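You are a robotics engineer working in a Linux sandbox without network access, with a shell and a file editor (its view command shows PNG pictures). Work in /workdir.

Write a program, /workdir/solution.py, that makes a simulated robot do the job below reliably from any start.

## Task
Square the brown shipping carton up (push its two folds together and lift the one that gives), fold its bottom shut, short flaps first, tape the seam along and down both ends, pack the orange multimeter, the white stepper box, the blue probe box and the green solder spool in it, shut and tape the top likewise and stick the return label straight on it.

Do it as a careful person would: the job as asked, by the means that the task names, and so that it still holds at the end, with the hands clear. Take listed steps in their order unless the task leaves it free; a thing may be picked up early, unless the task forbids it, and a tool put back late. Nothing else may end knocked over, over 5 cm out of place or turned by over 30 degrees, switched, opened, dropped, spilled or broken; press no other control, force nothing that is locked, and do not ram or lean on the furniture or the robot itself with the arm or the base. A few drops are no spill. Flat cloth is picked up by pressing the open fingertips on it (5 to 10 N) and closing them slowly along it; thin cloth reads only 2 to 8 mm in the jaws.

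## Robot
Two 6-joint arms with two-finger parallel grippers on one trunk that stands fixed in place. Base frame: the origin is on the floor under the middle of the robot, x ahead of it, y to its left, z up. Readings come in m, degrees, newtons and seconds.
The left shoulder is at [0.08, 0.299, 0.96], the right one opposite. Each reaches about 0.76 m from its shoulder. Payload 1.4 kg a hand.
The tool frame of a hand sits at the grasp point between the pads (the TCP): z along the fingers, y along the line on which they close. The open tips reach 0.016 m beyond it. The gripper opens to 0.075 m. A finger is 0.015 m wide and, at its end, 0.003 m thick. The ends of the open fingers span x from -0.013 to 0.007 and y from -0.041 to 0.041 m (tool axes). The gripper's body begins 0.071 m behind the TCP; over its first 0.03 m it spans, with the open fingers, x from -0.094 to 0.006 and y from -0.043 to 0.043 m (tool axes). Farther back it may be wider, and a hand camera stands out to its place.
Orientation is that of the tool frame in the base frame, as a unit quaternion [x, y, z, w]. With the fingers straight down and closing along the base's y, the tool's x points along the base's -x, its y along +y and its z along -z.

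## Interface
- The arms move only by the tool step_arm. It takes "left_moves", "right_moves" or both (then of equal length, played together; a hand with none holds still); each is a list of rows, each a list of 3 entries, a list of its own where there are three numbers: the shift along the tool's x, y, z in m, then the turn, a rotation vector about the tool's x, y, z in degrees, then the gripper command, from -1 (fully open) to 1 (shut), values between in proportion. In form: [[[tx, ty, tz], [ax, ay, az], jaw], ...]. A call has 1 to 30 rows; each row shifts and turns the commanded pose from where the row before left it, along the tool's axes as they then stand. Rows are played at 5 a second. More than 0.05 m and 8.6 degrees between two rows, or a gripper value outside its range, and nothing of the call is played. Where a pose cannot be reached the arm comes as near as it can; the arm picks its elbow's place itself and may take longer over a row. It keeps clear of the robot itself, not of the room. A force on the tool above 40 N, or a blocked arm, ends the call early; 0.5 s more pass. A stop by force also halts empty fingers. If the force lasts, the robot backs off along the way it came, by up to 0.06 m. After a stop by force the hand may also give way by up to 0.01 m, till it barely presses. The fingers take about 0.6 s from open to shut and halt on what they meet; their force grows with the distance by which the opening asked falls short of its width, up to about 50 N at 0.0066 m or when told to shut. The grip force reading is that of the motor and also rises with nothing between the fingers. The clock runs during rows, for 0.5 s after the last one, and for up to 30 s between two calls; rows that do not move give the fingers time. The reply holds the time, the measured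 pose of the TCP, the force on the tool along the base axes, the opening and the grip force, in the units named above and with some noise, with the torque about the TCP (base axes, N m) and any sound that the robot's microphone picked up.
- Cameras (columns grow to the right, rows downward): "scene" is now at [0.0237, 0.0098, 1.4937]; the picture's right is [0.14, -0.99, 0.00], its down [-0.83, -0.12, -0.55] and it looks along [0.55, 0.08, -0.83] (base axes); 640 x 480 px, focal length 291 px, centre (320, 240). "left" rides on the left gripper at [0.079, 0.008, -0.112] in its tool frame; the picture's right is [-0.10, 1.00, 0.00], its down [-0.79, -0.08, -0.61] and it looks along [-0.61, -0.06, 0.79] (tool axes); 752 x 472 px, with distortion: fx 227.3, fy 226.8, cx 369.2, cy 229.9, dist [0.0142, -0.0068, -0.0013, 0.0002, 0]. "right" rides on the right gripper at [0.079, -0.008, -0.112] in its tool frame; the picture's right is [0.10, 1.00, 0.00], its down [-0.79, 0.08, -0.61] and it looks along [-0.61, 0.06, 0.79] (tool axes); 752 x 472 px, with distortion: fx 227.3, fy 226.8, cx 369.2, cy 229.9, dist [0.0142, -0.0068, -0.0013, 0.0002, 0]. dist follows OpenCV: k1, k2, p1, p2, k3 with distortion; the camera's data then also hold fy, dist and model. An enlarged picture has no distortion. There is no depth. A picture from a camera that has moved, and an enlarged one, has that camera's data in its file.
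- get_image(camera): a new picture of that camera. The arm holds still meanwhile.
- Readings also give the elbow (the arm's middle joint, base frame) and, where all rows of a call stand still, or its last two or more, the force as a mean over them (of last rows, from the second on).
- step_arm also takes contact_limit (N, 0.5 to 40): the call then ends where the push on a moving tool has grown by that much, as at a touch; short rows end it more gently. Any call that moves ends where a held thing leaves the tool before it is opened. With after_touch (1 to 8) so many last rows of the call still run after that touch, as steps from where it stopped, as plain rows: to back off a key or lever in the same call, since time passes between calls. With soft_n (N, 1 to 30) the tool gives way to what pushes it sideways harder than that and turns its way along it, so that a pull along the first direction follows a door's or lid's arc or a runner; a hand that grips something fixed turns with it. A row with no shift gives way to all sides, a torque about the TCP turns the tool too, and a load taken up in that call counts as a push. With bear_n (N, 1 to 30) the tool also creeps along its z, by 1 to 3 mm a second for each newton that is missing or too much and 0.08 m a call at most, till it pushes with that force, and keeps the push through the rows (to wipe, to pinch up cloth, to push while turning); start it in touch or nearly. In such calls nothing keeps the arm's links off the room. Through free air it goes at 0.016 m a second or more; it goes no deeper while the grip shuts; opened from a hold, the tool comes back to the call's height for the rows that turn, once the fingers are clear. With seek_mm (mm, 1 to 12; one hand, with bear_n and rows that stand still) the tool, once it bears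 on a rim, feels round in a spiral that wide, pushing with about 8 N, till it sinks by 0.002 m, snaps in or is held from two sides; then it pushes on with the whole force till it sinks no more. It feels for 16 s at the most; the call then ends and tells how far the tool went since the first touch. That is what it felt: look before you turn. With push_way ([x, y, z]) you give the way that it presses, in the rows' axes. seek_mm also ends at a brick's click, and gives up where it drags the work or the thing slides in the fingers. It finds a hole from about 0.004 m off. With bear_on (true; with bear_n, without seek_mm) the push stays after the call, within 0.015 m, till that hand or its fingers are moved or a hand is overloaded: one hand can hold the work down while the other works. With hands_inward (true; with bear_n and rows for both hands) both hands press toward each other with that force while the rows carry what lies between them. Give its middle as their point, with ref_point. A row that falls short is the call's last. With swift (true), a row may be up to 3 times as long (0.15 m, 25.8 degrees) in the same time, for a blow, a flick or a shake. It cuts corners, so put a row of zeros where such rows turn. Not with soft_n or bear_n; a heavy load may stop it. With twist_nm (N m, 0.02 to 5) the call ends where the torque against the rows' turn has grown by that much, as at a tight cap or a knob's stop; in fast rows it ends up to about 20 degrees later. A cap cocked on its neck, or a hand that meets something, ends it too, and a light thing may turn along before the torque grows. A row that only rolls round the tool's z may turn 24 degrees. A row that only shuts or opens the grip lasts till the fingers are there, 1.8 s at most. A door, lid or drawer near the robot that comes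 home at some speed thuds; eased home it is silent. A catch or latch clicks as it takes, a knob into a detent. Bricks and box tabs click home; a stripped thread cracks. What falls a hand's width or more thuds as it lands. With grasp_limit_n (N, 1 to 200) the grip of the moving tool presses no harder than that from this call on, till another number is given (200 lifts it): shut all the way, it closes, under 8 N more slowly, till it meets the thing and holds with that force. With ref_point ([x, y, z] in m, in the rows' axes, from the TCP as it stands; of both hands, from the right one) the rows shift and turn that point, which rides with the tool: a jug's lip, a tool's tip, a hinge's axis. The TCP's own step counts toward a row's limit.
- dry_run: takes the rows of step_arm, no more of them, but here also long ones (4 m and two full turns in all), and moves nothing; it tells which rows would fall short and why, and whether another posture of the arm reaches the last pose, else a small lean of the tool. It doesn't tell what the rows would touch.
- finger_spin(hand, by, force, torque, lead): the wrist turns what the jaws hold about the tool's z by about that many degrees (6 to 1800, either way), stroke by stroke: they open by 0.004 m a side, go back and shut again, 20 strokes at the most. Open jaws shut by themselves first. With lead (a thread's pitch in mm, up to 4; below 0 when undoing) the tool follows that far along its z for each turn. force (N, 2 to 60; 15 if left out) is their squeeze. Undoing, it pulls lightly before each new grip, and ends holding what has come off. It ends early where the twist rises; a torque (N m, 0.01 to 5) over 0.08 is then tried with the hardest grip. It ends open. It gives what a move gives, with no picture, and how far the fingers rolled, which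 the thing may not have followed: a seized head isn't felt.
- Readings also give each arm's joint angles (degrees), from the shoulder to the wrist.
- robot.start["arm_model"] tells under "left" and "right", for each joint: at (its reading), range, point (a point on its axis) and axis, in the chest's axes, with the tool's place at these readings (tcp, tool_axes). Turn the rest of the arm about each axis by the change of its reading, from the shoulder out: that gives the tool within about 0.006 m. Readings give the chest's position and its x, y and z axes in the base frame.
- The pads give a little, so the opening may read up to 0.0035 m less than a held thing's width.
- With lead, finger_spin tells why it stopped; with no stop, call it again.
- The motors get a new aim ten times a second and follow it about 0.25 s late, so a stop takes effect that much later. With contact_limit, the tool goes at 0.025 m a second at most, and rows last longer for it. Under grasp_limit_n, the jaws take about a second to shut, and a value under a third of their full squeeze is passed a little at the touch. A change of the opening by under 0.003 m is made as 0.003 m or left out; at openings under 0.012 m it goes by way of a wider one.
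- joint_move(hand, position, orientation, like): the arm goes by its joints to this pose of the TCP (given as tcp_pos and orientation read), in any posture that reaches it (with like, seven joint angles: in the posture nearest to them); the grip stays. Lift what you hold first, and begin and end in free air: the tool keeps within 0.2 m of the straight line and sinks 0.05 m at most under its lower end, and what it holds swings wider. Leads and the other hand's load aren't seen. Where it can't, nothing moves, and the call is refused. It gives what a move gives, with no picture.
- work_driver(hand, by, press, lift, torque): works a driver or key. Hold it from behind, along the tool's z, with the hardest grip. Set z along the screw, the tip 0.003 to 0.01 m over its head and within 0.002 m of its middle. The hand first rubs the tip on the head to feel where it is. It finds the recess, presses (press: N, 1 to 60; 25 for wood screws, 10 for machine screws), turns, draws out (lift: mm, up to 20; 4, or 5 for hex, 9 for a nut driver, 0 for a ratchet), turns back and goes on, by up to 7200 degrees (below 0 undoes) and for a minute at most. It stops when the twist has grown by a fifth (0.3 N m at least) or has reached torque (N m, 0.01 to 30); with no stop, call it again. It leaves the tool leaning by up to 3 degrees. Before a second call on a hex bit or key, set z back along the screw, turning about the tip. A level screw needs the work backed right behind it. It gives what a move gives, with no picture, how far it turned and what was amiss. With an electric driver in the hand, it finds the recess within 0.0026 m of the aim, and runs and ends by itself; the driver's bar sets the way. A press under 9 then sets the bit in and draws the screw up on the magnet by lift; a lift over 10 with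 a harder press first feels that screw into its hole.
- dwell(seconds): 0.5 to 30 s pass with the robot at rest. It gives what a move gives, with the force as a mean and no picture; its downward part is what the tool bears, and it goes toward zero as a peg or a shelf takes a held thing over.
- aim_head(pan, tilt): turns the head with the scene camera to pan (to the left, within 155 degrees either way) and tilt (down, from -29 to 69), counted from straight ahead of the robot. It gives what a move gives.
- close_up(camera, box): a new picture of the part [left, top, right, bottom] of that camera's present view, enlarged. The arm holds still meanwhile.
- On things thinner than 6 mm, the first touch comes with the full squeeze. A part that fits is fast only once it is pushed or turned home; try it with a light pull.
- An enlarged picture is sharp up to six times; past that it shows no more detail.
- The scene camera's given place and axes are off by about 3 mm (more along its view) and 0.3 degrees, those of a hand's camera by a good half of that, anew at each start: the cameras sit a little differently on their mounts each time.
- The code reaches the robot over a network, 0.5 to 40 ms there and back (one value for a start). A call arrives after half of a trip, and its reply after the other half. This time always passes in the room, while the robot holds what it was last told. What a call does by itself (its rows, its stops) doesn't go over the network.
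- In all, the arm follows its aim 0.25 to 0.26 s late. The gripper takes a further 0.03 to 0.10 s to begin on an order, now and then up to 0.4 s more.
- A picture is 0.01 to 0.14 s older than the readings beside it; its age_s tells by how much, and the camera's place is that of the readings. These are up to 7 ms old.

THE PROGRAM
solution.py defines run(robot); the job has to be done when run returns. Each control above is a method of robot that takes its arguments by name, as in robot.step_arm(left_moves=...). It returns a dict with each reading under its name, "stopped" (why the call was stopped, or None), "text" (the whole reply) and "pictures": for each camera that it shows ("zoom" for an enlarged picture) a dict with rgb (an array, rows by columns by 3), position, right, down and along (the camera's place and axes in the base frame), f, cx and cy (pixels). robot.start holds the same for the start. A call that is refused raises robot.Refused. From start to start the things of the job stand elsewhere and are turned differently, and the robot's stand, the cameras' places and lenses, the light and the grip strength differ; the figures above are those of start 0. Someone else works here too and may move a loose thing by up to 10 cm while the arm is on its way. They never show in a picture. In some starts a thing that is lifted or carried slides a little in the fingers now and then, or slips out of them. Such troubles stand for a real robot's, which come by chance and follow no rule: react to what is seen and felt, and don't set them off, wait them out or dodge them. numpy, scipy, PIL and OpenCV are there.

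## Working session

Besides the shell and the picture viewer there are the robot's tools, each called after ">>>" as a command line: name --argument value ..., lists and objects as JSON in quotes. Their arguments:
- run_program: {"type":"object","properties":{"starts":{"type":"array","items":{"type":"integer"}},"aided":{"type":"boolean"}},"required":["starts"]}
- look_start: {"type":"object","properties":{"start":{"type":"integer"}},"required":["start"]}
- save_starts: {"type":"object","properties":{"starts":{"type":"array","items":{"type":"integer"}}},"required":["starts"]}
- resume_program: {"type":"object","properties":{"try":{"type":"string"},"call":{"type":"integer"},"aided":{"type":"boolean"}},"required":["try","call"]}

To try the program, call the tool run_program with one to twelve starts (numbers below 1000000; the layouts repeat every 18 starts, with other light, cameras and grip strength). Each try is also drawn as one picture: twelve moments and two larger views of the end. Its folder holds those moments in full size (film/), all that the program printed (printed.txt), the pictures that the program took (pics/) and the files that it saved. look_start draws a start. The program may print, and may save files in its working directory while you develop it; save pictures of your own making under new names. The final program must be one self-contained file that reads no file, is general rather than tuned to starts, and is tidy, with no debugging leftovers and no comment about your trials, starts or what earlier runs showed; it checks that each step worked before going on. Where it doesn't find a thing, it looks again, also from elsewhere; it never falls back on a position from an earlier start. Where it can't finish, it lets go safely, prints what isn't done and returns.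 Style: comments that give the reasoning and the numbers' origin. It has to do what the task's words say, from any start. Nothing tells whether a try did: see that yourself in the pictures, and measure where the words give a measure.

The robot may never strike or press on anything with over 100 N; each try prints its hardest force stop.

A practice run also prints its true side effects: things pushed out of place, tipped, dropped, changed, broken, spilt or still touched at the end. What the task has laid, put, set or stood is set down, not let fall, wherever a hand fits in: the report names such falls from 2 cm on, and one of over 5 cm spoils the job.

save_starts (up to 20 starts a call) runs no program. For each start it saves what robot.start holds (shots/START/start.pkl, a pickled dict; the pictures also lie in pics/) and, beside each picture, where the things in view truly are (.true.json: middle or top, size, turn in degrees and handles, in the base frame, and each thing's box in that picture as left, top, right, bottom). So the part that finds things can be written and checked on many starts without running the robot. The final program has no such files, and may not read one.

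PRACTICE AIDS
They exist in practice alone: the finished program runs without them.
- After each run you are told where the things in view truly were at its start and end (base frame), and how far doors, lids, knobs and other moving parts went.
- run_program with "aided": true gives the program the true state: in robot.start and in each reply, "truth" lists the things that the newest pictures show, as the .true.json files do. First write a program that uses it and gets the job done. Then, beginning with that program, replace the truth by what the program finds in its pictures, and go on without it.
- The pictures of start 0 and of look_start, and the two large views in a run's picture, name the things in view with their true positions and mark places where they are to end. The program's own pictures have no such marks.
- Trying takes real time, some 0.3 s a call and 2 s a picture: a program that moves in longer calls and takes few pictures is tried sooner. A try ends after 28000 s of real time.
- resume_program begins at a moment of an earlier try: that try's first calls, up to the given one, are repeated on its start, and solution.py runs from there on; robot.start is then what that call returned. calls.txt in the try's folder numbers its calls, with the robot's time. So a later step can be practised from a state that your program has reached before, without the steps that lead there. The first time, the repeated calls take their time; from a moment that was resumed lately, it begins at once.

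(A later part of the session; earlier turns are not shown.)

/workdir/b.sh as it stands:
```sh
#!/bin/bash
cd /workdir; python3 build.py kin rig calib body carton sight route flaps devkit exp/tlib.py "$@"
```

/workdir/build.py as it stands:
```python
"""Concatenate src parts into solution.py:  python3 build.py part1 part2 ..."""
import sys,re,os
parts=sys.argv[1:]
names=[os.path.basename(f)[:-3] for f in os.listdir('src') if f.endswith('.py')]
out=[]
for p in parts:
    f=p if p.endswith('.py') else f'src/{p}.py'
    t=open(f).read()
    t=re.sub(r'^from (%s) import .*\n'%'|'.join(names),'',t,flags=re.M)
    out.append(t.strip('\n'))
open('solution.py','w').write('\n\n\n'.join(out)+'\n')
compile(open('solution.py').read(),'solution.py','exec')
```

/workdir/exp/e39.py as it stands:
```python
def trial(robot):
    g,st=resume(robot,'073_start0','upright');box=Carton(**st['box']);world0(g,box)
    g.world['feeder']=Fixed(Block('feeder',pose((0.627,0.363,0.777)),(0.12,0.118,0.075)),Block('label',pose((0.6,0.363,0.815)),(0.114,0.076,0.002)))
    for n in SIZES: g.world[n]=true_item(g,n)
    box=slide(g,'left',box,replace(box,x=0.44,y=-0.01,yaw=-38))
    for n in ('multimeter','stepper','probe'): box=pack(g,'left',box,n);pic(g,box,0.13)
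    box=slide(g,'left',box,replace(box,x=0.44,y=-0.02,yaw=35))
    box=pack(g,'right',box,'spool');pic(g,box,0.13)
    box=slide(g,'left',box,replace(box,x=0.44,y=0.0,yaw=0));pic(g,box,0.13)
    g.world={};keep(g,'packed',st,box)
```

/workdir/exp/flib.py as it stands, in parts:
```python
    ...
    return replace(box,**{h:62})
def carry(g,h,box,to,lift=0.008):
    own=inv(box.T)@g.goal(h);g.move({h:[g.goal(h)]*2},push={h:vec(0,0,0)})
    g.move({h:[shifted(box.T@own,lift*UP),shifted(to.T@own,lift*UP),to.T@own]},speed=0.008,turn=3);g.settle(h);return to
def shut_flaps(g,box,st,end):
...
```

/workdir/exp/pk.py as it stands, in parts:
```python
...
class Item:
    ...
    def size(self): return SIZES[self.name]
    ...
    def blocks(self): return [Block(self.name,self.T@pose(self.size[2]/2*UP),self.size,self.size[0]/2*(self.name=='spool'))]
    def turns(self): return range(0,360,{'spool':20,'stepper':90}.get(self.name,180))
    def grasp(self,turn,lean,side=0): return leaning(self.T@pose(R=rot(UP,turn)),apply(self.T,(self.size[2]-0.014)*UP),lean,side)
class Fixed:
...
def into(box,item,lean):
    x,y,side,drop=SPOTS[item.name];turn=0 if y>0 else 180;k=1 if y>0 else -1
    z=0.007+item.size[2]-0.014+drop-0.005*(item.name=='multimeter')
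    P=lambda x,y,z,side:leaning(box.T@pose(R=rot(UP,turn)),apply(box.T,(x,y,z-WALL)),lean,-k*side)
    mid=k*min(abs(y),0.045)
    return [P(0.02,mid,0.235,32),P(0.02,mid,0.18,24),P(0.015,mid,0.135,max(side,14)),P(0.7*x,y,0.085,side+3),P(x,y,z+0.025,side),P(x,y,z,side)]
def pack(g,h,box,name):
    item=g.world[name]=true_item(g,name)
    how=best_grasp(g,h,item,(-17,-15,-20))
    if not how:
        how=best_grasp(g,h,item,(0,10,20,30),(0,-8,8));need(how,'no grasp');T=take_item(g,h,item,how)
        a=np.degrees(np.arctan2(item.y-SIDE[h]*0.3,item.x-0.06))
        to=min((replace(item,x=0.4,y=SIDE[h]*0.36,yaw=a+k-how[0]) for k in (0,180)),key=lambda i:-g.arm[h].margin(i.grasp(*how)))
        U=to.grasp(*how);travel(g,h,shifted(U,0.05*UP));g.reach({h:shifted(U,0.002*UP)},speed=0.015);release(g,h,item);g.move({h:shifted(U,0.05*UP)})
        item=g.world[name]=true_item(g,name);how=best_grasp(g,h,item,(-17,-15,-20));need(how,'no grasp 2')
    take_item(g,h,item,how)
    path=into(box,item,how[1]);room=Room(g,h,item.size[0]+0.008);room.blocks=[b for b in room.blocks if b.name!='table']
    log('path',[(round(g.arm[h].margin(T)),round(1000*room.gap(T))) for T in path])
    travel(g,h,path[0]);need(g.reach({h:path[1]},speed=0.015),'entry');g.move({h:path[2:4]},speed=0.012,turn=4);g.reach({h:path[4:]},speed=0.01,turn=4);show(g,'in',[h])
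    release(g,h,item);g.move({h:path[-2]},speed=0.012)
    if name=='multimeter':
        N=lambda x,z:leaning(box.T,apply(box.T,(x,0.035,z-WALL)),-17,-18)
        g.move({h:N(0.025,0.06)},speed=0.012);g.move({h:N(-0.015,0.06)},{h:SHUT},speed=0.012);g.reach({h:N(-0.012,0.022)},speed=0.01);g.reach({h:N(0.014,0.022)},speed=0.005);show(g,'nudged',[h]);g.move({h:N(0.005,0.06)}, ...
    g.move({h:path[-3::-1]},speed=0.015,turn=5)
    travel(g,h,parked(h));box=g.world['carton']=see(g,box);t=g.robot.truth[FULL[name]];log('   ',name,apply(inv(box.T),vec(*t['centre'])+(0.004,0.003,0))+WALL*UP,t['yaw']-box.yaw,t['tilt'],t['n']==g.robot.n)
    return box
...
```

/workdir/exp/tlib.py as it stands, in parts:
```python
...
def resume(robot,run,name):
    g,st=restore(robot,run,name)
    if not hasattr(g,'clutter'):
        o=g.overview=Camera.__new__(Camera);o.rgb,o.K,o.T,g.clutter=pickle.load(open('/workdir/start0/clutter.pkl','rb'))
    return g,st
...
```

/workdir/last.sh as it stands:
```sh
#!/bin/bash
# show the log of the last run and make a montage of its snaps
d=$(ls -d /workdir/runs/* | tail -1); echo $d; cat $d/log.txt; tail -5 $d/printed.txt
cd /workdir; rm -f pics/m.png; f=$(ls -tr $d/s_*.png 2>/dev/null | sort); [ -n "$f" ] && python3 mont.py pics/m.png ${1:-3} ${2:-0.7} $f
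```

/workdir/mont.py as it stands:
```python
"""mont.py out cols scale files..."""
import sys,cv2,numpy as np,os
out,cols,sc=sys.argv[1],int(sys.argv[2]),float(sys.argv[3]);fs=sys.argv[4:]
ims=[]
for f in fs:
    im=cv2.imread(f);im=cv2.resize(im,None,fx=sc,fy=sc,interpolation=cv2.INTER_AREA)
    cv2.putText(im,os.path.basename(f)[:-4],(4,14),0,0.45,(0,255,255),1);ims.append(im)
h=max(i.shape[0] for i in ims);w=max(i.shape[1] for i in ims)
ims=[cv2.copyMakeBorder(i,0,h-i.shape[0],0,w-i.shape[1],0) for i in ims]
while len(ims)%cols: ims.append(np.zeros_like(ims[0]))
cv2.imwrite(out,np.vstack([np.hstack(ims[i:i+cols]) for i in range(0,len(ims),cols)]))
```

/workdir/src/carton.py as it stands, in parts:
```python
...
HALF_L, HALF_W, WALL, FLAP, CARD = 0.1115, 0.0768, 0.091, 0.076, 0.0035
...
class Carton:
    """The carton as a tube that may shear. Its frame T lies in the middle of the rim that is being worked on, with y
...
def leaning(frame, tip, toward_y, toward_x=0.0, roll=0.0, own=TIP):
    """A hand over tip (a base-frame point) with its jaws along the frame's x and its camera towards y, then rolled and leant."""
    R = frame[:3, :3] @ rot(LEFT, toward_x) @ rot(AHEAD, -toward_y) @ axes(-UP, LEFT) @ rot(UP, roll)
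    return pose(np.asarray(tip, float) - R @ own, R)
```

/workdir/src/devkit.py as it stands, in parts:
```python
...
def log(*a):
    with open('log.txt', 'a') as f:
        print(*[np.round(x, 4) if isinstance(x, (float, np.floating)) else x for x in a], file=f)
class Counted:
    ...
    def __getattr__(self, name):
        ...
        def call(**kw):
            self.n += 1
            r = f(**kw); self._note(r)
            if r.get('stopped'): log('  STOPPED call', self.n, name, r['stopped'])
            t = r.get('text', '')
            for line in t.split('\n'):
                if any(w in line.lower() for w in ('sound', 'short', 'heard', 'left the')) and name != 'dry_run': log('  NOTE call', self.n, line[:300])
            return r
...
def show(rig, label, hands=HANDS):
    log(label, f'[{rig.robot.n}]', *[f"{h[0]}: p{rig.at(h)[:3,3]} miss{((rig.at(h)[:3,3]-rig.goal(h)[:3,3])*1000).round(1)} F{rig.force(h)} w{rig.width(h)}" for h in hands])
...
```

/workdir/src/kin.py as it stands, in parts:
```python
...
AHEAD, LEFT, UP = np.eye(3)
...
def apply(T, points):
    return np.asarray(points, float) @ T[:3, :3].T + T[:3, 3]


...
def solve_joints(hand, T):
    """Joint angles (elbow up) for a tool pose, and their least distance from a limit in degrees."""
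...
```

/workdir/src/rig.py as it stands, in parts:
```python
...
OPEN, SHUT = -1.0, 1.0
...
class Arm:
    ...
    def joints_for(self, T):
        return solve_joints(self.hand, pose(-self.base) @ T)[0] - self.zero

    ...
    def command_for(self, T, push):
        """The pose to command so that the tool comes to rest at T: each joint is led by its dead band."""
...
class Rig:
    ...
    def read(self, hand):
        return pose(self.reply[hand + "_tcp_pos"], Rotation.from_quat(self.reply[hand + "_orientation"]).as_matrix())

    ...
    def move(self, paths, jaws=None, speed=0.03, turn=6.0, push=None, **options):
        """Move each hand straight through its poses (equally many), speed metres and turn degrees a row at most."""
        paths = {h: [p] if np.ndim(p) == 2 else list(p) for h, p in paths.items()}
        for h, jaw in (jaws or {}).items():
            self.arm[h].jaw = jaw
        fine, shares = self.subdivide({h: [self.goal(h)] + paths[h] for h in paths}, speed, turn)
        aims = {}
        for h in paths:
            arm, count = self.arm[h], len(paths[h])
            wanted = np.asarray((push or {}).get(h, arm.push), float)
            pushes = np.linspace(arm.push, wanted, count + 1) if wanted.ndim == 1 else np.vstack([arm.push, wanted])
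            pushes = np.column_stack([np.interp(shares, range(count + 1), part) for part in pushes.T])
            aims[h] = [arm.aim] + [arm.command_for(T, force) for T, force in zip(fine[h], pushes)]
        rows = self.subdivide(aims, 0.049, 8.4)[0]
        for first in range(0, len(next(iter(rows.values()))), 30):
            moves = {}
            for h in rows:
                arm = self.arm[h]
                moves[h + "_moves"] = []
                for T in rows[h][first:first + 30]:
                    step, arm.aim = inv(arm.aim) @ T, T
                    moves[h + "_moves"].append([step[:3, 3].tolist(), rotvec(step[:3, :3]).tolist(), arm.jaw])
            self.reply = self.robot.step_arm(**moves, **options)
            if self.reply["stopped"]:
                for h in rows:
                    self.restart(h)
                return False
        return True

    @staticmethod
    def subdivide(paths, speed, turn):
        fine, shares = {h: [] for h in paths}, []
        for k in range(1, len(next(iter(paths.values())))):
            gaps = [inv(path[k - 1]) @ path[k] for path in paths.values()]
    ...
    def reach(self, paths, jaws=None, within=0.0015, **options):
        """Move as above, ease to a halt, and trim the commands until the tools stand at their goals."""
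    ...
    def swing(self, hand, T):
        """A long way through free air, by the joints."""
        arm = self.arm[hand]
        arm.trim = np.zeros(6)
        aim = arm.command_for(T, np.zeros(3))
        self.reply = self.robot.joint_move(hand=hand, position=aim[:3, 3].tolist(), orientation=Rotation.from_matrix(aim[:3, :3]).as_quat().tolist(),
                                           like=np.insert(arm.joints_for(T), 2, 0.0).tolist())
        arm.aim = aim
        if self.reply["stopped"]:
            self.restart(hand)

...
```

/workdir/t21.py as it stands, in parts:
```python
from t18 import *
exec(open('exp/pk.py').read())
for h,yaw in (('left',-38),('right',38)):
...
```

>>> resume_program --try "073_start0" --call 481 --aided true

```text
start 0: the program ran to its end; ended at 897 s after 184 calls; force stops 0; side effects: none; picture: runs/076_start0/film.png
truly, at the start (base frame, m): brown shipping carton middle [0.487, 0.125, 0.742], turned -90.0 degrees; orange multimeter middle [0.372, 0.333, 0.755], turned 164.0 degrees; brown shipping carton inside top [0.447, 0.125, 0.818], turned -90.0 degrees; white stepper box middle [0.362, 0.445, 0.759], turned -40.0 degrees; blue probe box middle [0.495, 0.316, 0.752], turned -167.0 degrees; green solder spool middle [0.492, -0.36, 0.754], turned -75.0 degrees; return label middle [0.597, 0.36, 0.815], turned -90.0 degrees; brown shipping carton back bottom flap middle [0.403, -0.025, 0.751], turned to 0.0 degrees (shut 90.0, open 0.0); brown shipping carton left bottom flap middle [0.407, 0.16, 0.748], turned to 0.0 degrees (shut 90.0, open 0.0); brown shipping carton front bottom flap middle [0.403, 0.125, 0.742], turned to 0.0 degrees (shut 90.0, open 0.0); brown shipping carton back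 wall middle [0.487, -0.025, 0.751], turned to 178.0 degrees (shut 90.0, open 0.0); brown shipping carton left wall middle [0.487, 0.16, 0.748], turned to 2.0 degrees (shut 90.0, open 0.0); brown shipping carton left top flap middle [0.567, 0.16, 0.748], turned to 0.0 degrees (shut 90.0, open 0.0); brown shipping carton back top flap middle [0.571, -0.025, 0.751], turned to 0.0 degrees (shut 90.0, open 0.0); white sleeve middle [0.399, 0.586, 0.762], turned 90.0 degrees; label feeder middle [0.623, 0.36, 0.777], turned -90.0 degrees
truly, at the end (base frame, m): brown shipping carton middle [0.516, 0.001, 0.788], turned -90.0 degrees; orange multimeter middle [0.47, 0.039, 0.763], turned -3.0 degrees; white stepper box middle [0.386, 0.052, 0.773], turned -90.0 degrees; blue probe box middle [0.462, -0.057, 0.759], turned 3.0 degrees; green solder spool middle [0.425, -0.052, 0.775], turned 119.0 degrees; return label middle [0.597, 0.36, 0.815], turned -90.0 degrees; white sleeve middle [0.399, 0.586, 0.762], turned 90.0 degrees; white sleeve middle [0.399, 0.612, 0.762], turned 90.0 degrees; white sleeve middle [0.399, 0.638, 0.762], turned 90.0 degrees; white sleeve middle [0.399, 0.664, 0.762], turned 90.0 degrees; digit tube middle [0.457, -0.565, 0.778], turned -104.0 degrees; digit tube middle [0.457, -0.519, 0.778], turned -82.0 degrees; digit tube middle [0.457, -0.611, 0.778], turned -65.0 degrees; ball castor middle [0.444, 0.625, 0.765], turned -90.0 degrees; red thumb nut middle [0.358, 0.734, 0.746], turned -90.0 degrees; digit tube middle [0.509, -0.565, 0.778], turned -78.0 degrees
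truly, parts that move: brown shipping carton back bottom flap turns from 90 (shut) to 0 (open) degrees: 0 at the start, 0 to 90 on the way, 89.9 at the end; brown shipping carton left bottom flap turns from 90 (shut) to 0 (open) degrees: 0 at the start, 0 to 89.7 on the way, 89.7 at the end; brown shipping carton front bottom flap turns from 90 (shut) to 0 (open) degrees: 0 at the start, 0 to 90 on the way, 89.9 at the end; brown shipping carton back wall turns from 90 (shut) to 0 (open) degrees: 178 at the start, 92.6 to 178 on the way, 92.6 at the end; brown shipping carton left wall turns from 90 (shut) to 0 (open) degrees: 2 at the start, 2 to 87.4 on the way, 87.4 at the end; brown shipping carton left top flap turns from 90 (shut) to 0 (open) degrees: 0 at the start, 0 to 0 on the way, -0 at the end; brown shipping carton back top flap turns from 90 (shut) to 0 (open) degrees: 0 at the start, -2.4 to 1.4 on the way, -0.5 at the end; brown shipping carton front top flap turns from 90 (shut) to 0 (open) degrees: 0.7 at the start, 0.2 to 0.7 on the way, 0.3 at the end
```

```bash
cd /workdir && ./last.sh 3 0.5
```

```text
/workdir/runs/076_start0
slide margins [45, 43, 40, 38, 34, 31, 27]
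  NOTE call 497 left hand out of reach, approached as far as the arm can: row 1 (row 1: the arm can't take that pose from this posture; short by 0.0 m and 4.0 degrees)
   seen [ 0.4439 -0.0072] -37.3 {} 0.7
   true 502 ([0.503, -0.055, 0.787], -128.0, 90) 
multimeter [(35, 42, 16, 0, -15, 0), (35, 27, 41, 180, -20, 0)]
grip [513] l: p[0.38   0.3406 0.7687] miss[ 2.8  0.6 -3.7] F[0.75 1.45 0.03] w0.0556
lifted [514] l: p[0.377  0.3411 0.8123] miss[ -0.2   1.1 -10.1] F[-0.6  0.7 -6.5] w0.0556
path [(39, 26), (39, 20), (39, 20), (39, 17), (39, 5), (39, 5)]
in [526] l: p[ 0.4844 -0.0004  0.7944] miss[-0.7 -0.6  1. ] F[-2.7   4.52 -3.33] w0.0556
nudged [538] l: p[0.4744 0.0059 0.7861] miss[ 4.7 -5.4  7.8] F[-7.81  4.67 10.11] w0.0
   seen [ 0.4354 -0.0039] -41.1 {} 0.71
   true 544 ([0.491, -0.056, 0.787], -132.0, 90) 
    multimeter [0.0287 0.0395 0.0213] -1.9098 0 True
stepper [(35, 38, 50, 90, -15, 0), (35, 37, 49, 90, -17, 0)]
grip [556] l: p[0.3705 0.4466 0.7752] miss[ 1.3  1.2 -4.2] F[-7.9  -1.29  1.22] w0.0517
lifted [557] l: p[0.3668 0.4474 0.8192] miss[ -2.4   2.1 -10.2] F[-0.1 -1.3 -6.4] w0.0517
path [(35, 29), (35, 22), (35, 20), (34, 6), (34, 5), (34, 5)]
in [568] l: p[0.4528 0.0374 0.8043] miss[ 2.1 -3.6 10.1] F[-9.32  5.1   9.98] w0.0517
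  STOPPED call 570 step_arm stopped in row 3 (left hand): the held thing left the tool; the commanded pose is now the measured one
  NOTE call 570 stopped in row 3 (left hand): the held thing left the tool; the commanded pose is now the measured one
   seen [ 0.4341 -0.0032] -41.2 {} 0.7
   true 575 ([0.49, -0.055, 0.788], -132.0, 90) 
    stepper [-0.0475  0.0556  0.0313] -88.7663 90 True
probe [(32, 30, 12, 180, -20, 0), (29, 32, 9, 180, -17, 0)]
grip [583] l: p[0.5008 0.313  0.7661] miss[ 0.6 -0.6  1.1] F[-0.03  0.77  3.73] w0.0391
lifted [584] l: p[0.5012 0.3124 0.8118] miss[ 1.  -1.2 -3.3] F[ 0.   0.6 -4. ] w0.0391
path [(35, 34), (35, 30), (35, 28), (35, 18), (35, 4), (35, 4)]
in [592] l: p[ 0.4334 -0.0645  0.798 ] miss[ 2.3 -7.3 11. ] F[-2.59  0.3  13.12] w0.0391
   seen [ 0.4348 -0.0025] -40.9 {} 0.71
   true 599 ([0.491, -0.054, 0.788], -132.0, 90) 
    probe [ 0.021  -0.0499  0.0293] 5.8845 19 True
slide margins [26, 33, 39, 43, 45, 46, 44]
   seen [ 0.4416 -0.0175] 35.2 {} 0.88
   true 617 ([0.501, 0.025, 0.788], -56.0, 90) 
spool [(35, 34, 52, 60, -20, 0), (35, 32, 52, 60, -17, 0)]
grip [627] r: p[ 0.4935 -0.3627  0.7686] miss[-1.1 -0.4 -0.5] F[-0.32  0.9   0.02] w0.0503
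lifted [628] r: p[ 0.4922 -0.3636  0.8131] miss[-2.4 -1.3 -5.9] F[-0.7  1.5 -4.5] w0.0503
path [(39, 28), (39, 24), (38, 20), (35, 6), (35, 6), (39, 2)]
in [640] r: p[ 0.4581 -0.0592  0.7956] miss[2.7 3.  5.8] F[-1.85  3.6  11.19] w0.0503
   seen [ 0.4422 -0.018 ] 35.3 {} 0.88
   true 647 ([0.502, 0.025, 0.788], -56.0, 90) 
    spool [-0.0137 -0.0503  0.0333] 117.7456 43 True
slide margins [44, 45, 46, 46, 46, 45, 44]
   seen [0.4435 0.0008] 2.0 {} 0.81
   true 664 ([0.516, 0.001, 0.788], -90.0, 90) 
CHECKPOINT packed call 665 t 896.7
```

View /workdir/pics/m.png

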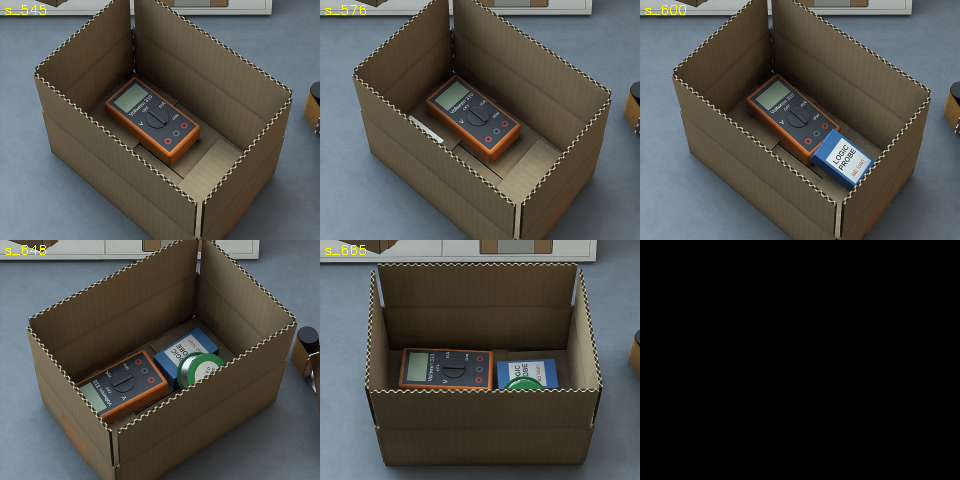

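```bash
cd /workdir && python3 - <<'EOF'
import re
def sub(f,a,b):
    t=open(f).read();assert a in t,(f,a);open(f,'w').write(t.replace(a,b))
sub('src/devkit.py',"log('  NOTE call', self.n, line[:300])","log('  NOTE call', self.n, line[:200], getattr(self,'q',''))")
sub('src/devkit.py',"            return r\n","            if 'left_joint angles' in r: self.q = r['left_joint angles'], r['right_joint angles']\n            return r\n")
sub('src/rig.py',"""                return False
        return True

    @staticmethod""","""                return False
            for h in rows:
                if h + " hand out of reach" in self.reply["text"]:
                    self.go_to_aim(h)
        return True

    @staticmethod""")
sub('src/rig.py',"""        aim = arm.command_for(T, np.zeros(3))
        self.reply = self.robot.joint_move(hand=hand, position=aim[:3, 3].tolist(), orientation=Rotation.from_matrix(aim[:3, :3]).as_quat().tolist(),
                                           like=np.insert(arm.joints_for(T), 2, 0.0).tolist())
        arm.aim = aim
""","""        arm.aim = arm.command_for(T, np.zeros(3))
        self.go_to_aim(hand)

    def go_to_aim(self, hand):
        \"\"\"Rows are relative, so one that falls short spoils all later ones until the pose is given outright.\"\"\"
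        aim = self.arm[hand].aim
        self.reply = self.robot.joint_move(hand=hand, position=aim[:3, 3].tolist(), orientation=Rotation.from_matrix(aim[:3, :3]).as_quat().tolist(),
                                           like=np.insert(solve_joints(hand, aim)[0], 2, 0.0).tolist())
""")
t=open('exp/pk.py').read()
t=re.sub(r"SPOTS=.*\n","SPOTS={'multimeter':(0.022,0.042,10,0.008),'stepper':(-0.02,0.04,-2,0.01),'probe':(0.036,-0.062,18,0.013),'spool':(-0.018,-0.042,0,0.012)}\n",t)
t=t.replace("self.size[2]-0.014)*UP),lean,side)","(self.size[2]-0.014)*UP-np.cos(np.radians(turn))*LEFT*0.018*(self.name=='probe'))),lean,side)").replace("apply(self.T,((self","apply(self.T,((self").replace("drop-0.005*(item.name=='multimeter')","drop;y-=k*0.018*(item.name=='probe')")
t=t.replace("(-17,-15,-20)","(-14,-12,-17)")
t=re.sub(r"        N=lambda x,z:.*\n.*\n","""        N=lambda x,z,s:leaning(box.T,apply(box.T,(x,0.03,z-WALL)),-12,-s)
        g.move({h:N(0.005,0.065,8)},{h:SHUT},speed=0.012);g.reach({h:[N(-0.02,0.06,0),N(-0.02,0.028,2)]},speed=0.01);show(g,'beside',[h]);g.reach({h:N(0.016,0.028,8)},speed=0.005);show(g,'nudged',[h]);g.move({h:N(0.005,0.06,8)},speed=0.012)
""",t)
open('exp/pk.py','w').write(t)
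EOF
grep -n "def grasp" exp/pk.py; ./b.sh exp/gunlib.py exp/pk.py exp/e39.py
```

```text
16:    def grasp(self,turn,lean,side=0): return leaning(self.T@pose(R=rot(UP,turn)),apply(self.T,((self.size[2]-0.014)*UP-np.cos(np.radians(turn))*LEFT*0.018*(self.name=='probe'))),lean,side)
```

>>> resume_program --try "073_start0" --call 481 --aided true

```text
start 0: the program ran to its end; ended at 898 s after 185 calls; force stops 0; side effects: none; picture: runs/077_start0/film.png
truly, at the start (base frame, m): brown shipping carton middle [0.487, 0.125, 0.742], turned -90.0 degrees; orange multimeter middle [0.372, 0.333, 0.755], turned 164.0 degrees; brown shipping carton inside top [0.447, 0.125, 0.818], turned -90.0 degrees; white stepper box middle [0.362, 0.445, 0.759], turned -40.0 degrees; blue probe box middle [0.495, 0.316, 0.752], turned -167.0 degrees; green solder spool middle [0.492, -0.36, 0.754], turned -75.0 degrees; return label middle [0.597, 0.36, 0.815], turned -90.0 degrees; brown shipping carton back bottom flap middle [0.403, -0.025, 0.751], turned to 0.0 degrees (shut 90.0, open 0.0); brown shipping carton left bottom flap middle [0.407, 0.16, 0.748], turned to 0.0 degrees (shut 90.0, open 0.0); brown shipping carton front bottom flap middle [0.403, 0.125, 0.742], turned to 0.0 degrees (shut 90.0, open 0.0); brown shipping carton back wall middle [0.487, -0.025, 0.751], turned to 178.0 degrees (shut 90.0, open 0.0); brown shipping carton left wall middle [0.487, 0.16, 0.748], turned to 2.0 degrees (shut 90.0, open 0.0); brown shipping carton left top flap middle [0.567, 0.16, 0.748], turned to 0.0 degrees (shut 90.0, open 0.0); brown shipping carton back top flap middle [0.571, -0.025, 0.751], turned to 0.0 degrees (shut 90.0, open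 0.0); white sleeve middle [0.399, 0.586, 0.762], turned 90.0 degrees; label feeder middle [0.623, 0.36, 0.777], turned -90.0 degrees
truly, at the end (base frame, m): brown shipping carton middle [0.515, 0.002, 0.787], turned -90.0 degrees; orange multimeter middle [0.476, 0.053, 0.763], turned 10.0 degrees; white stepper box middle [0.417, 0.041, 0.766], turned -88.0 degrees; blue probe box middle [0.475, -0.055, 0.759], turned -2.0 degrees; green solder spool middle [0.425, -0.037, 0.761], turned 121.0 degrees; return label middle [0.597, 0.36, 0.815], turned -90.0 degrees; white sleeve middle [0.399, 0.586, 0.762], turned 90.0 degrees; white sleeve middle [0.399, 0.612, 0.762], turned 90.0 degrees; white sleeve middle [0.399, 0.638, 0.762], turned 90.0 degrees; white sleeve middle [0.399, 0.664, 0.762], turned 90.0 degrees; digit tube middle [0.457, -0.565, 0.778], turned -104.0 degrees; digit tube middle [0.457, -0.519, 0.778], turned -82.0 degrees; ball castor middle [0.444, 0.625, 0.765], turned -90.0 degrees; digit tube middle [0.457, -0.611, 0.778], turned -65.0 degrees; red thumb nut middle [0.358, 0.734, 0.746], turned -90.0 degrees; red thumb nut middle [0.409, 0.734, 0.746], turned -90.0 degrees
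truly, parts that move: brown shipping carton back bottom flap turns from 90 (shut) to 0 (open) degrees: 0 at the start, 0 to 89.9 on the way, 89.9 at the end; brown shipping carton left bottom flap turns from 90 (shut) to 0 (open) degrees: 0 at the start, 0 to 89.7 on the way, 89.7 at the end; brown shipping carton front bottom flap turns from 90 (shut) to 0 (open) degrees: 0 at the start, 0 to 90 on the way, 89.9 at the end; brown shipping carton back wall turns from 90 (shut) to 0 (open) degrees: 178 at the start, 92.6 to 178 on the way, 92.6 at the end; brown shipping carton left wall turns from 90 (shut) to 0 (open) degrees: 2 at the start, 2 to 87.4 on the way, 87.4 at the end; brown shipping carton left top flap turns from 90 (shut) to 0 (open) degrees: 0 at the start, 0 to 0 on the way, -0 at the end; brown shipping carton back top flap turns from 90 (shut) to 0 (open) degrees: 0 at the start, -1.2 to 1.4 on the way, -0.6 at the end; brown shipping carton front top flap turns from 90 (shut) to 0 (open) degrees: 0.7 at the start, 0.6 to 0.7 on the way, 0.6 at the end
```

```bash
cd /workdir && ./last.sh 3 0.5 | grep -v -e '^path' -e '^lifted' -e ' true '
```

```text
/workdir/runs/077_start0
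slide margins [45, 43, 40, 38, 34, 31, 27]
   seen [ 0.4425 -0.0089] -37.4 {} 0.69
multimeter [(35, 44, 20, 0, -12, 0), (35, 43, 17, 0, -14, 0)]
grip [513] l: p[0.379  0.3397 0.7733] miss[2.1 0.5 0.6] F[1.2  1.69 0.03] w0.0554
in [523] l: p[0.4801 0.0133 0.7876] miss[-1.2  3.2 -1.6] F[-6.94  7.3   0.16] w0.0554
beside [529] l: p[0.4422 0.0249 0.7855] miss[-0.2  0.2  0.1] F[-7.27  7.21  1.25] w0.0
nudged [533] l: p[0.4691 0.0039 0.7832] miss[-0.5  0.1 -2. ] F[ 2.58 -2.57 -3.55] w0.0
   seen [ 0.4451 -0.0101] -37.9 {} 0.7
    multimeter [0.04   0.0527 0.0213] 8.8624 0 True
stepper [(35, 40, 50, 90, -12, 0), (35, 39, 50, 90, -14, 0)]
grip [547] l: p[0.3679 0.4465 0.779 ] miss[-0.6  0.6 -0.7] F[-1.03 -0.85  5.31] w0.0514
in [558] l: p[0.4516 0.0308 0.7979] miss[-0.7 -0.  -0.5] F[-8.95  8.87 -0.91] w0.0516
   seen [ 0.4454 -0.0102] -37.9 {} 0.68
    stepper [-0.02    0.043   0.0243] -89.1011 0 True
probe [(32, 33, 12, 180, -12, 0), (31, 32, 11, 180, -14, 0)]
grip [578] l: p[0.4955 0.2992 0.7607] miss[-8.3  1.  -4.9] F[ 5.64 -1.49  0.11] w0.0394
in [589] l: p[ 0.4455 -0.0611  0.7862] miss[ 0.4  0.4 -0.4] F[-8.31  6.27  1.34] w0.0394
   seen [ 0.4451 -0.0101] -38.0 {} 0.69
    probe [ 0.0359 -0.0543  0.0173] -3.0425 0 True
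slide margins [27, 33, 38, 42, 45, 45, 44]
   seen [ 0.4382 -0.0199] 35.7 {} 0.86
spool [(35, 32, 52, 60, -17, 0), (35, 31, 51, 60, -14, 0)]
grip [625] r: p[ 0.495  -0.3618  0.7706] miss[ 0.2 -0.3  1.3] F[0.58 0.66 4.93] w0.0503
in [638] r: p[ 0.4465 -0.0582  0.791 ] miss[1.2 2.5 0.9] F[-1.23 -2.64 -4.36] w0.0503
   seen [ 0.4383 -0.0199] 35.9 {} 0.86
    spool [-0.0123 -0.037   0.0193] 120.0508 9 True
slide margins [44, 45, 46, 46, 46, 45, 44]
   seen [0.4428 0.0019] 2.2 {} 0.8
CHECKPOINT packed call 666 t 897.9
```

View /workdir/pics/m.png

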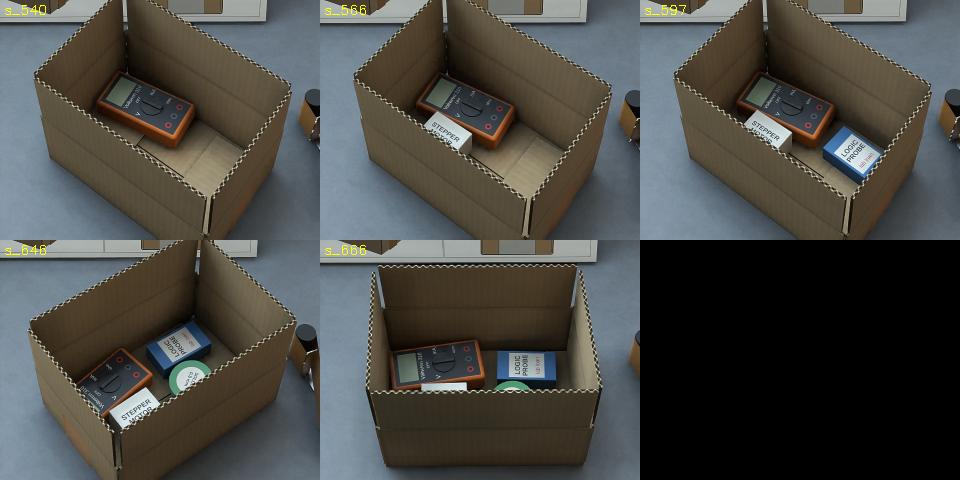

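```bash
cd /workdir && sed -e 's/lift=0.008/lift=0.003/' exp/flib.py > exp/flib2.py && sed '/^def trial/,$d' exp/e30.py > exp/flib3.py && cat > exp/e40.py <<'EOF'
def trial(robot):
    g,st=resume(robot,'077_start0','packed');box=Carton(**st['box'])
    shut_flaps(g,box,st,'none')
    box=replace(box,x=0.43,y=-0.04,yaw=10,far=50,left=88,right=88)
EOF
./b.sh exp/gunlib.py exp/flib2.py exp/flib3.py exp/e40.py
```

```text
(no output)
```

>>> resume_program --try "077_start0" --call 666 --aided true

```text
start 0: the program ran to its end; ended at 974 s after 73 calls; force stops 0; side effects: pc carton front top is still touched; picture: runs/078_start0/film.png
truly, at the start (base frame, m): brown shipping carton middle [0.487, 0.125, 0.742], turned -90.0 degrees; orange multimeter middle [0.372, 0.333, 0.755], turned 164.0 degrees; brown shipping carton inside top [0.447, 0.125, 0.818], turned -90.0 degrees; white stepper box middle [0.362, 0.445, 0.759], turned -40.0 degrees; blue probe box middle [0.495, 0.316, 0.752], turned -167.0 degrees; green solder spool middle [0.492, -0.36, 0.754], turned -75.0 degrees; return label middle [0.597, 0.36, 0.815], turned -90.0 degrees; brown shipping carton back bottom flap middle [0.403, -0.025, 0.751], turned to 0.0 degrees (shut 90.0, open 0.0); brown shipping carton left bottom flap middle [0.407, 0.16, 0.748], turned to 0.0 degrees (shut 90.0, open 0.0); brown shipping carton front bottom flap middle [0.403, 0.125, 0.742], turned to 0.0 degrees (shut 90.0, open 0.0); brown shipping carton back wall middle [0.487, -0.025, 0.751], turned to 178.0 degrees (shut 90.0, open 0.0); brown shipping carton left wall middle [0.487, 0.16, 0.748], turned to 2.0 degrees (shut 90.0, open 0.0); brown shipping carton left top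 flap middle [0.567, 0.16, 0.748], turned to 0.0 degrees (shut 90.0, open 0.0); brown shipping carton back top flap middle [0.571, -0.025, 0.751], turned to 0.0 degrees (shut 90.0, open 0.0); white sleeve middle [0.399, 0.586, 0.762], turned 90.0 degrees; label feeder middle [0.623, 0.36, 0.777], turned -90.0 degrees
truly, at the end (base frame, m): brown shipping carton middle [0.504, -0.024, 0.788], turned -79.0 degrees; orange multimeter middle [0.456, 0.018, 0.763], turned 20.0 degrees; white stepper box middle [0.4, -0.004, 0.766], turned -78.0 degrees; blue probe box middle [0.475, -0.088, 0.759], turned 9.0 degrees; green solder spool middle [0.423, -0.078, 0.761], turned 132.0 degrees; return label middle [0.597, 0.36, 0.815], turned -90.0 degrees; brown shipping carton left top flap middle [0.417, 0.031, 0.83], turned to 88.7 degrees (shut 90.0, open 0.0); brown shipping carton left wall middle [0.408, 0.068, 0.788], turned to 87.4 degrees (shut 90.0, open 0.0); brown shipping carton front top flap middle [0.475, -0.029, 0.858], turned to 49.8 degrees (shut 90.0, open 0.0); brown shipping carton back top flap middle [0.354, -0.059, 0.871], turned to -0.6 degrees (shut 90.0, open 0.0); brown shipping carton front bottom flap middle [0.466, -0.031, 0.742], turned to 89.8 degrees (shut 90.0, open 0.0); brown shipping carton back wall middle [0.354, -0.059, 0.788], turned to 92.6 degrees (shut 90.0, open 0.0); brown shipping carton back bottom flap middle [0.392, -0.052, 0.742], turned to 89.8 degrees (shut 90.0, open 0.0); brown shipping carton right top flap middle [0.441, -0.114, 0.833], turned to 84.9 degrees (shut 90.0, open 0.0); brown shipping carton right bottom flap middle [0.441, -0.114, 0.746], turned to 89.7 degrees (shut 90.0, open 0.0); brown shipping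 carton right wall middle [0.45, -0.151, 0.788], turned to 87.4 degrees (shut 90.0, open 0.0)
truly, parts that move: brown shipping carton back bottom flap turns from 90 (shut) to 0 (open) degrees: 0 at the start, 0 to 89.9 on the way, 89.8 at the end; brown shipping carton left bottom flap turns from 90 (shut) to 0 (open) degrees: 0 at the start, 0 to 89.7 on the way, 89.7 at the end; brown shipping carton front bottom flap turns from 90 (shut) to 0 (open) degrees: 0 at the start, 0 to 90 on the way, 89.8 at the end; brown shipping carton back wall turns from 90 (shut) to 0 (open) degrees: 178 at the start, 92.6 to 178 on the way, 92.6 at the end; brown shipping carton left wall turns from 90 (shut) to 0 (open) degrees: 2 at the start, 2 to 87.4 on the way, 87.4 at the end; brown shipping carton left top flap turns from 90 (shut) to 0 (open) degrees: 0 at the start, 0 to 100 on the way, 88.7 at the end; brown shipping carton back top flap turns from 90 (shut) to 0 (open) degrees: 0 at the start, -1.2 to 1.4 on the way, -0.6 at the end; brown shipping carton front top flap turns from 90 (shut) to 0 (open) degrees: 0.7 at the start, -0.9 to 49.8 on the way, 49.8 at the end
```

```bash
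cd /workdir && ./last.sh 3 0.5 | cut -c1-170 | sed -e 's/[lrfk]bf=90//g' -e 's/[lrk]w=[0-9]*//g'
```

```text
/workdir/runs/078_start0
   seen [0.4425 0.0031] 0.4 {'skew': 3} 0.92
   true 668 ([0.515, 0.002, 0.787], -90.0, 90) 
   seen [0.442  0.0033] -0.1 {'skew': 4} 0.94
   true 678 ([0.515, 0.002, 0.788], -90.0, 90) rtf=1      
left margins [52, 55, 55]
30 [683] l: p[0.4956 0.0923 0.9057] miss[ 1.4 -8.8  7. ] F[-7.4  7.9  1. ] w0.0
 684 ([0.514, 0.002, 0.788], -90.0, 90) rtf=1 ltf=26      
60 [685] l: p[0.4969 0.0637 0.8818] miss[  0.8 -11.1   3.1] F[-0.8  3.   5.7] w0.0
 686 ([0.514, 0.002, 0.788], -90.0, 90) rtf=1 ltf=54      
122 [687] l: p[0.4995 0.0614 0.8304] miss[  3.3 -11.9  15.6] F[-3.2 -3.4 13.5] w0.0
 688 ([0.513, 0.002, 0.787], -91.0, 89) rtf=1 ltf=100      
   seen [0.4398 0.0037] -1.5 {'skew': 3} 0.91
   true 692 ([0.512, 0.002, 0.788], -91.0, 90) rtf=1 ltf=53      
   seen [ 0.4265 -0.0399] 10.2 {'skew': 4} 0.79
   true 710 ([0.499, -0.027, 0.788], -81.0, 90) rtf=1 ltf=53      
right margins [37, 41, 41]
30 [715] r: p[ 0.4908 -0.1212  0.9003] miss[ 0.8 -1.3  1.5] F[ 5.9 -4.9  1.7] w0.0
 716 ([0.502, -0.026, 0.788], -81.0, 90) rtf=28 ltf=53      
60 [717] r: p[ 0.4848 -0.0948  0.8761] miss[ 1.2 -0.4 -2.6] F[ 2.9 -4.1  5.2] w0.0
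 718 ([0.503, -0.026, 0.788], -81.0, 90) rtf=58 ltf=53      
122 [719] r: p[ 0.4772 -0.0988  0.807 ] miss[-5.9 -5.9 -7.8] F[-0.1  3.3  5.4] w0.0
 720 ([0.503, -0.026, 0.788], -81.0, 90) rtf=131 ltf=53      
CHECKPOINT short call 722 t 958.1
   seen [ 0.4316 -0.0397] 10.9 {'skew': 3} 0.79
   true 724 ([0.503, -0.026, 0.788], -81.0, 90) rtf=67 ltf=53      
bridge margin 8.3267 8.3267
bridged [728] l: p[0.4891 0.0727 0.8744] miss[ 1.   0.7 -0.9] F[-1.1 -0.7 -3.8] w0.0027 r: p[0.3966 0.0096 0.8414] miss[ 1.3  3.5 -0.8] F[2.8 0.8 8.6] w0.0
 729 ([0.504, -0.026, 0.789], -81.0, 90) rtf=99 ltf=96     
30 [732] l: p[0.4666 0.0701 0.8662] miss[-0.6  1.3 -3.3] F[8.4 0.3 1.8] w0.0027 r: p[0.3954 0.0096 0.8386] miss[ 0.1  3.5 -3.5] F[2.  0.6 7.9] w0.0
 733 ([0.504, -0.024, 0.788], -79.0, 90) ftf=29 rtf=101 ltf=99      
50 [734] l: p[0.4545 0.0682 0.8553] miss[-1.6  1.5 -4.7] F[ 0.4  2.3 11.6] w0.0025 r: p[0.3945 0.0101 0.8377] miss[-0.8  4.  -4.4] F[0.6 0.  7.3] w0.0
 735 ([0.504, -0.024, 0.788], -79.0, 90) ftf=49 rtf=101 ltf=100      
trapped 738 ([0.504, -0.024, 0.788], -79.0, 90) ftf=50 rtf=85 ltf=89      
CHECKPOINT trapped call 739 t 973.9
```

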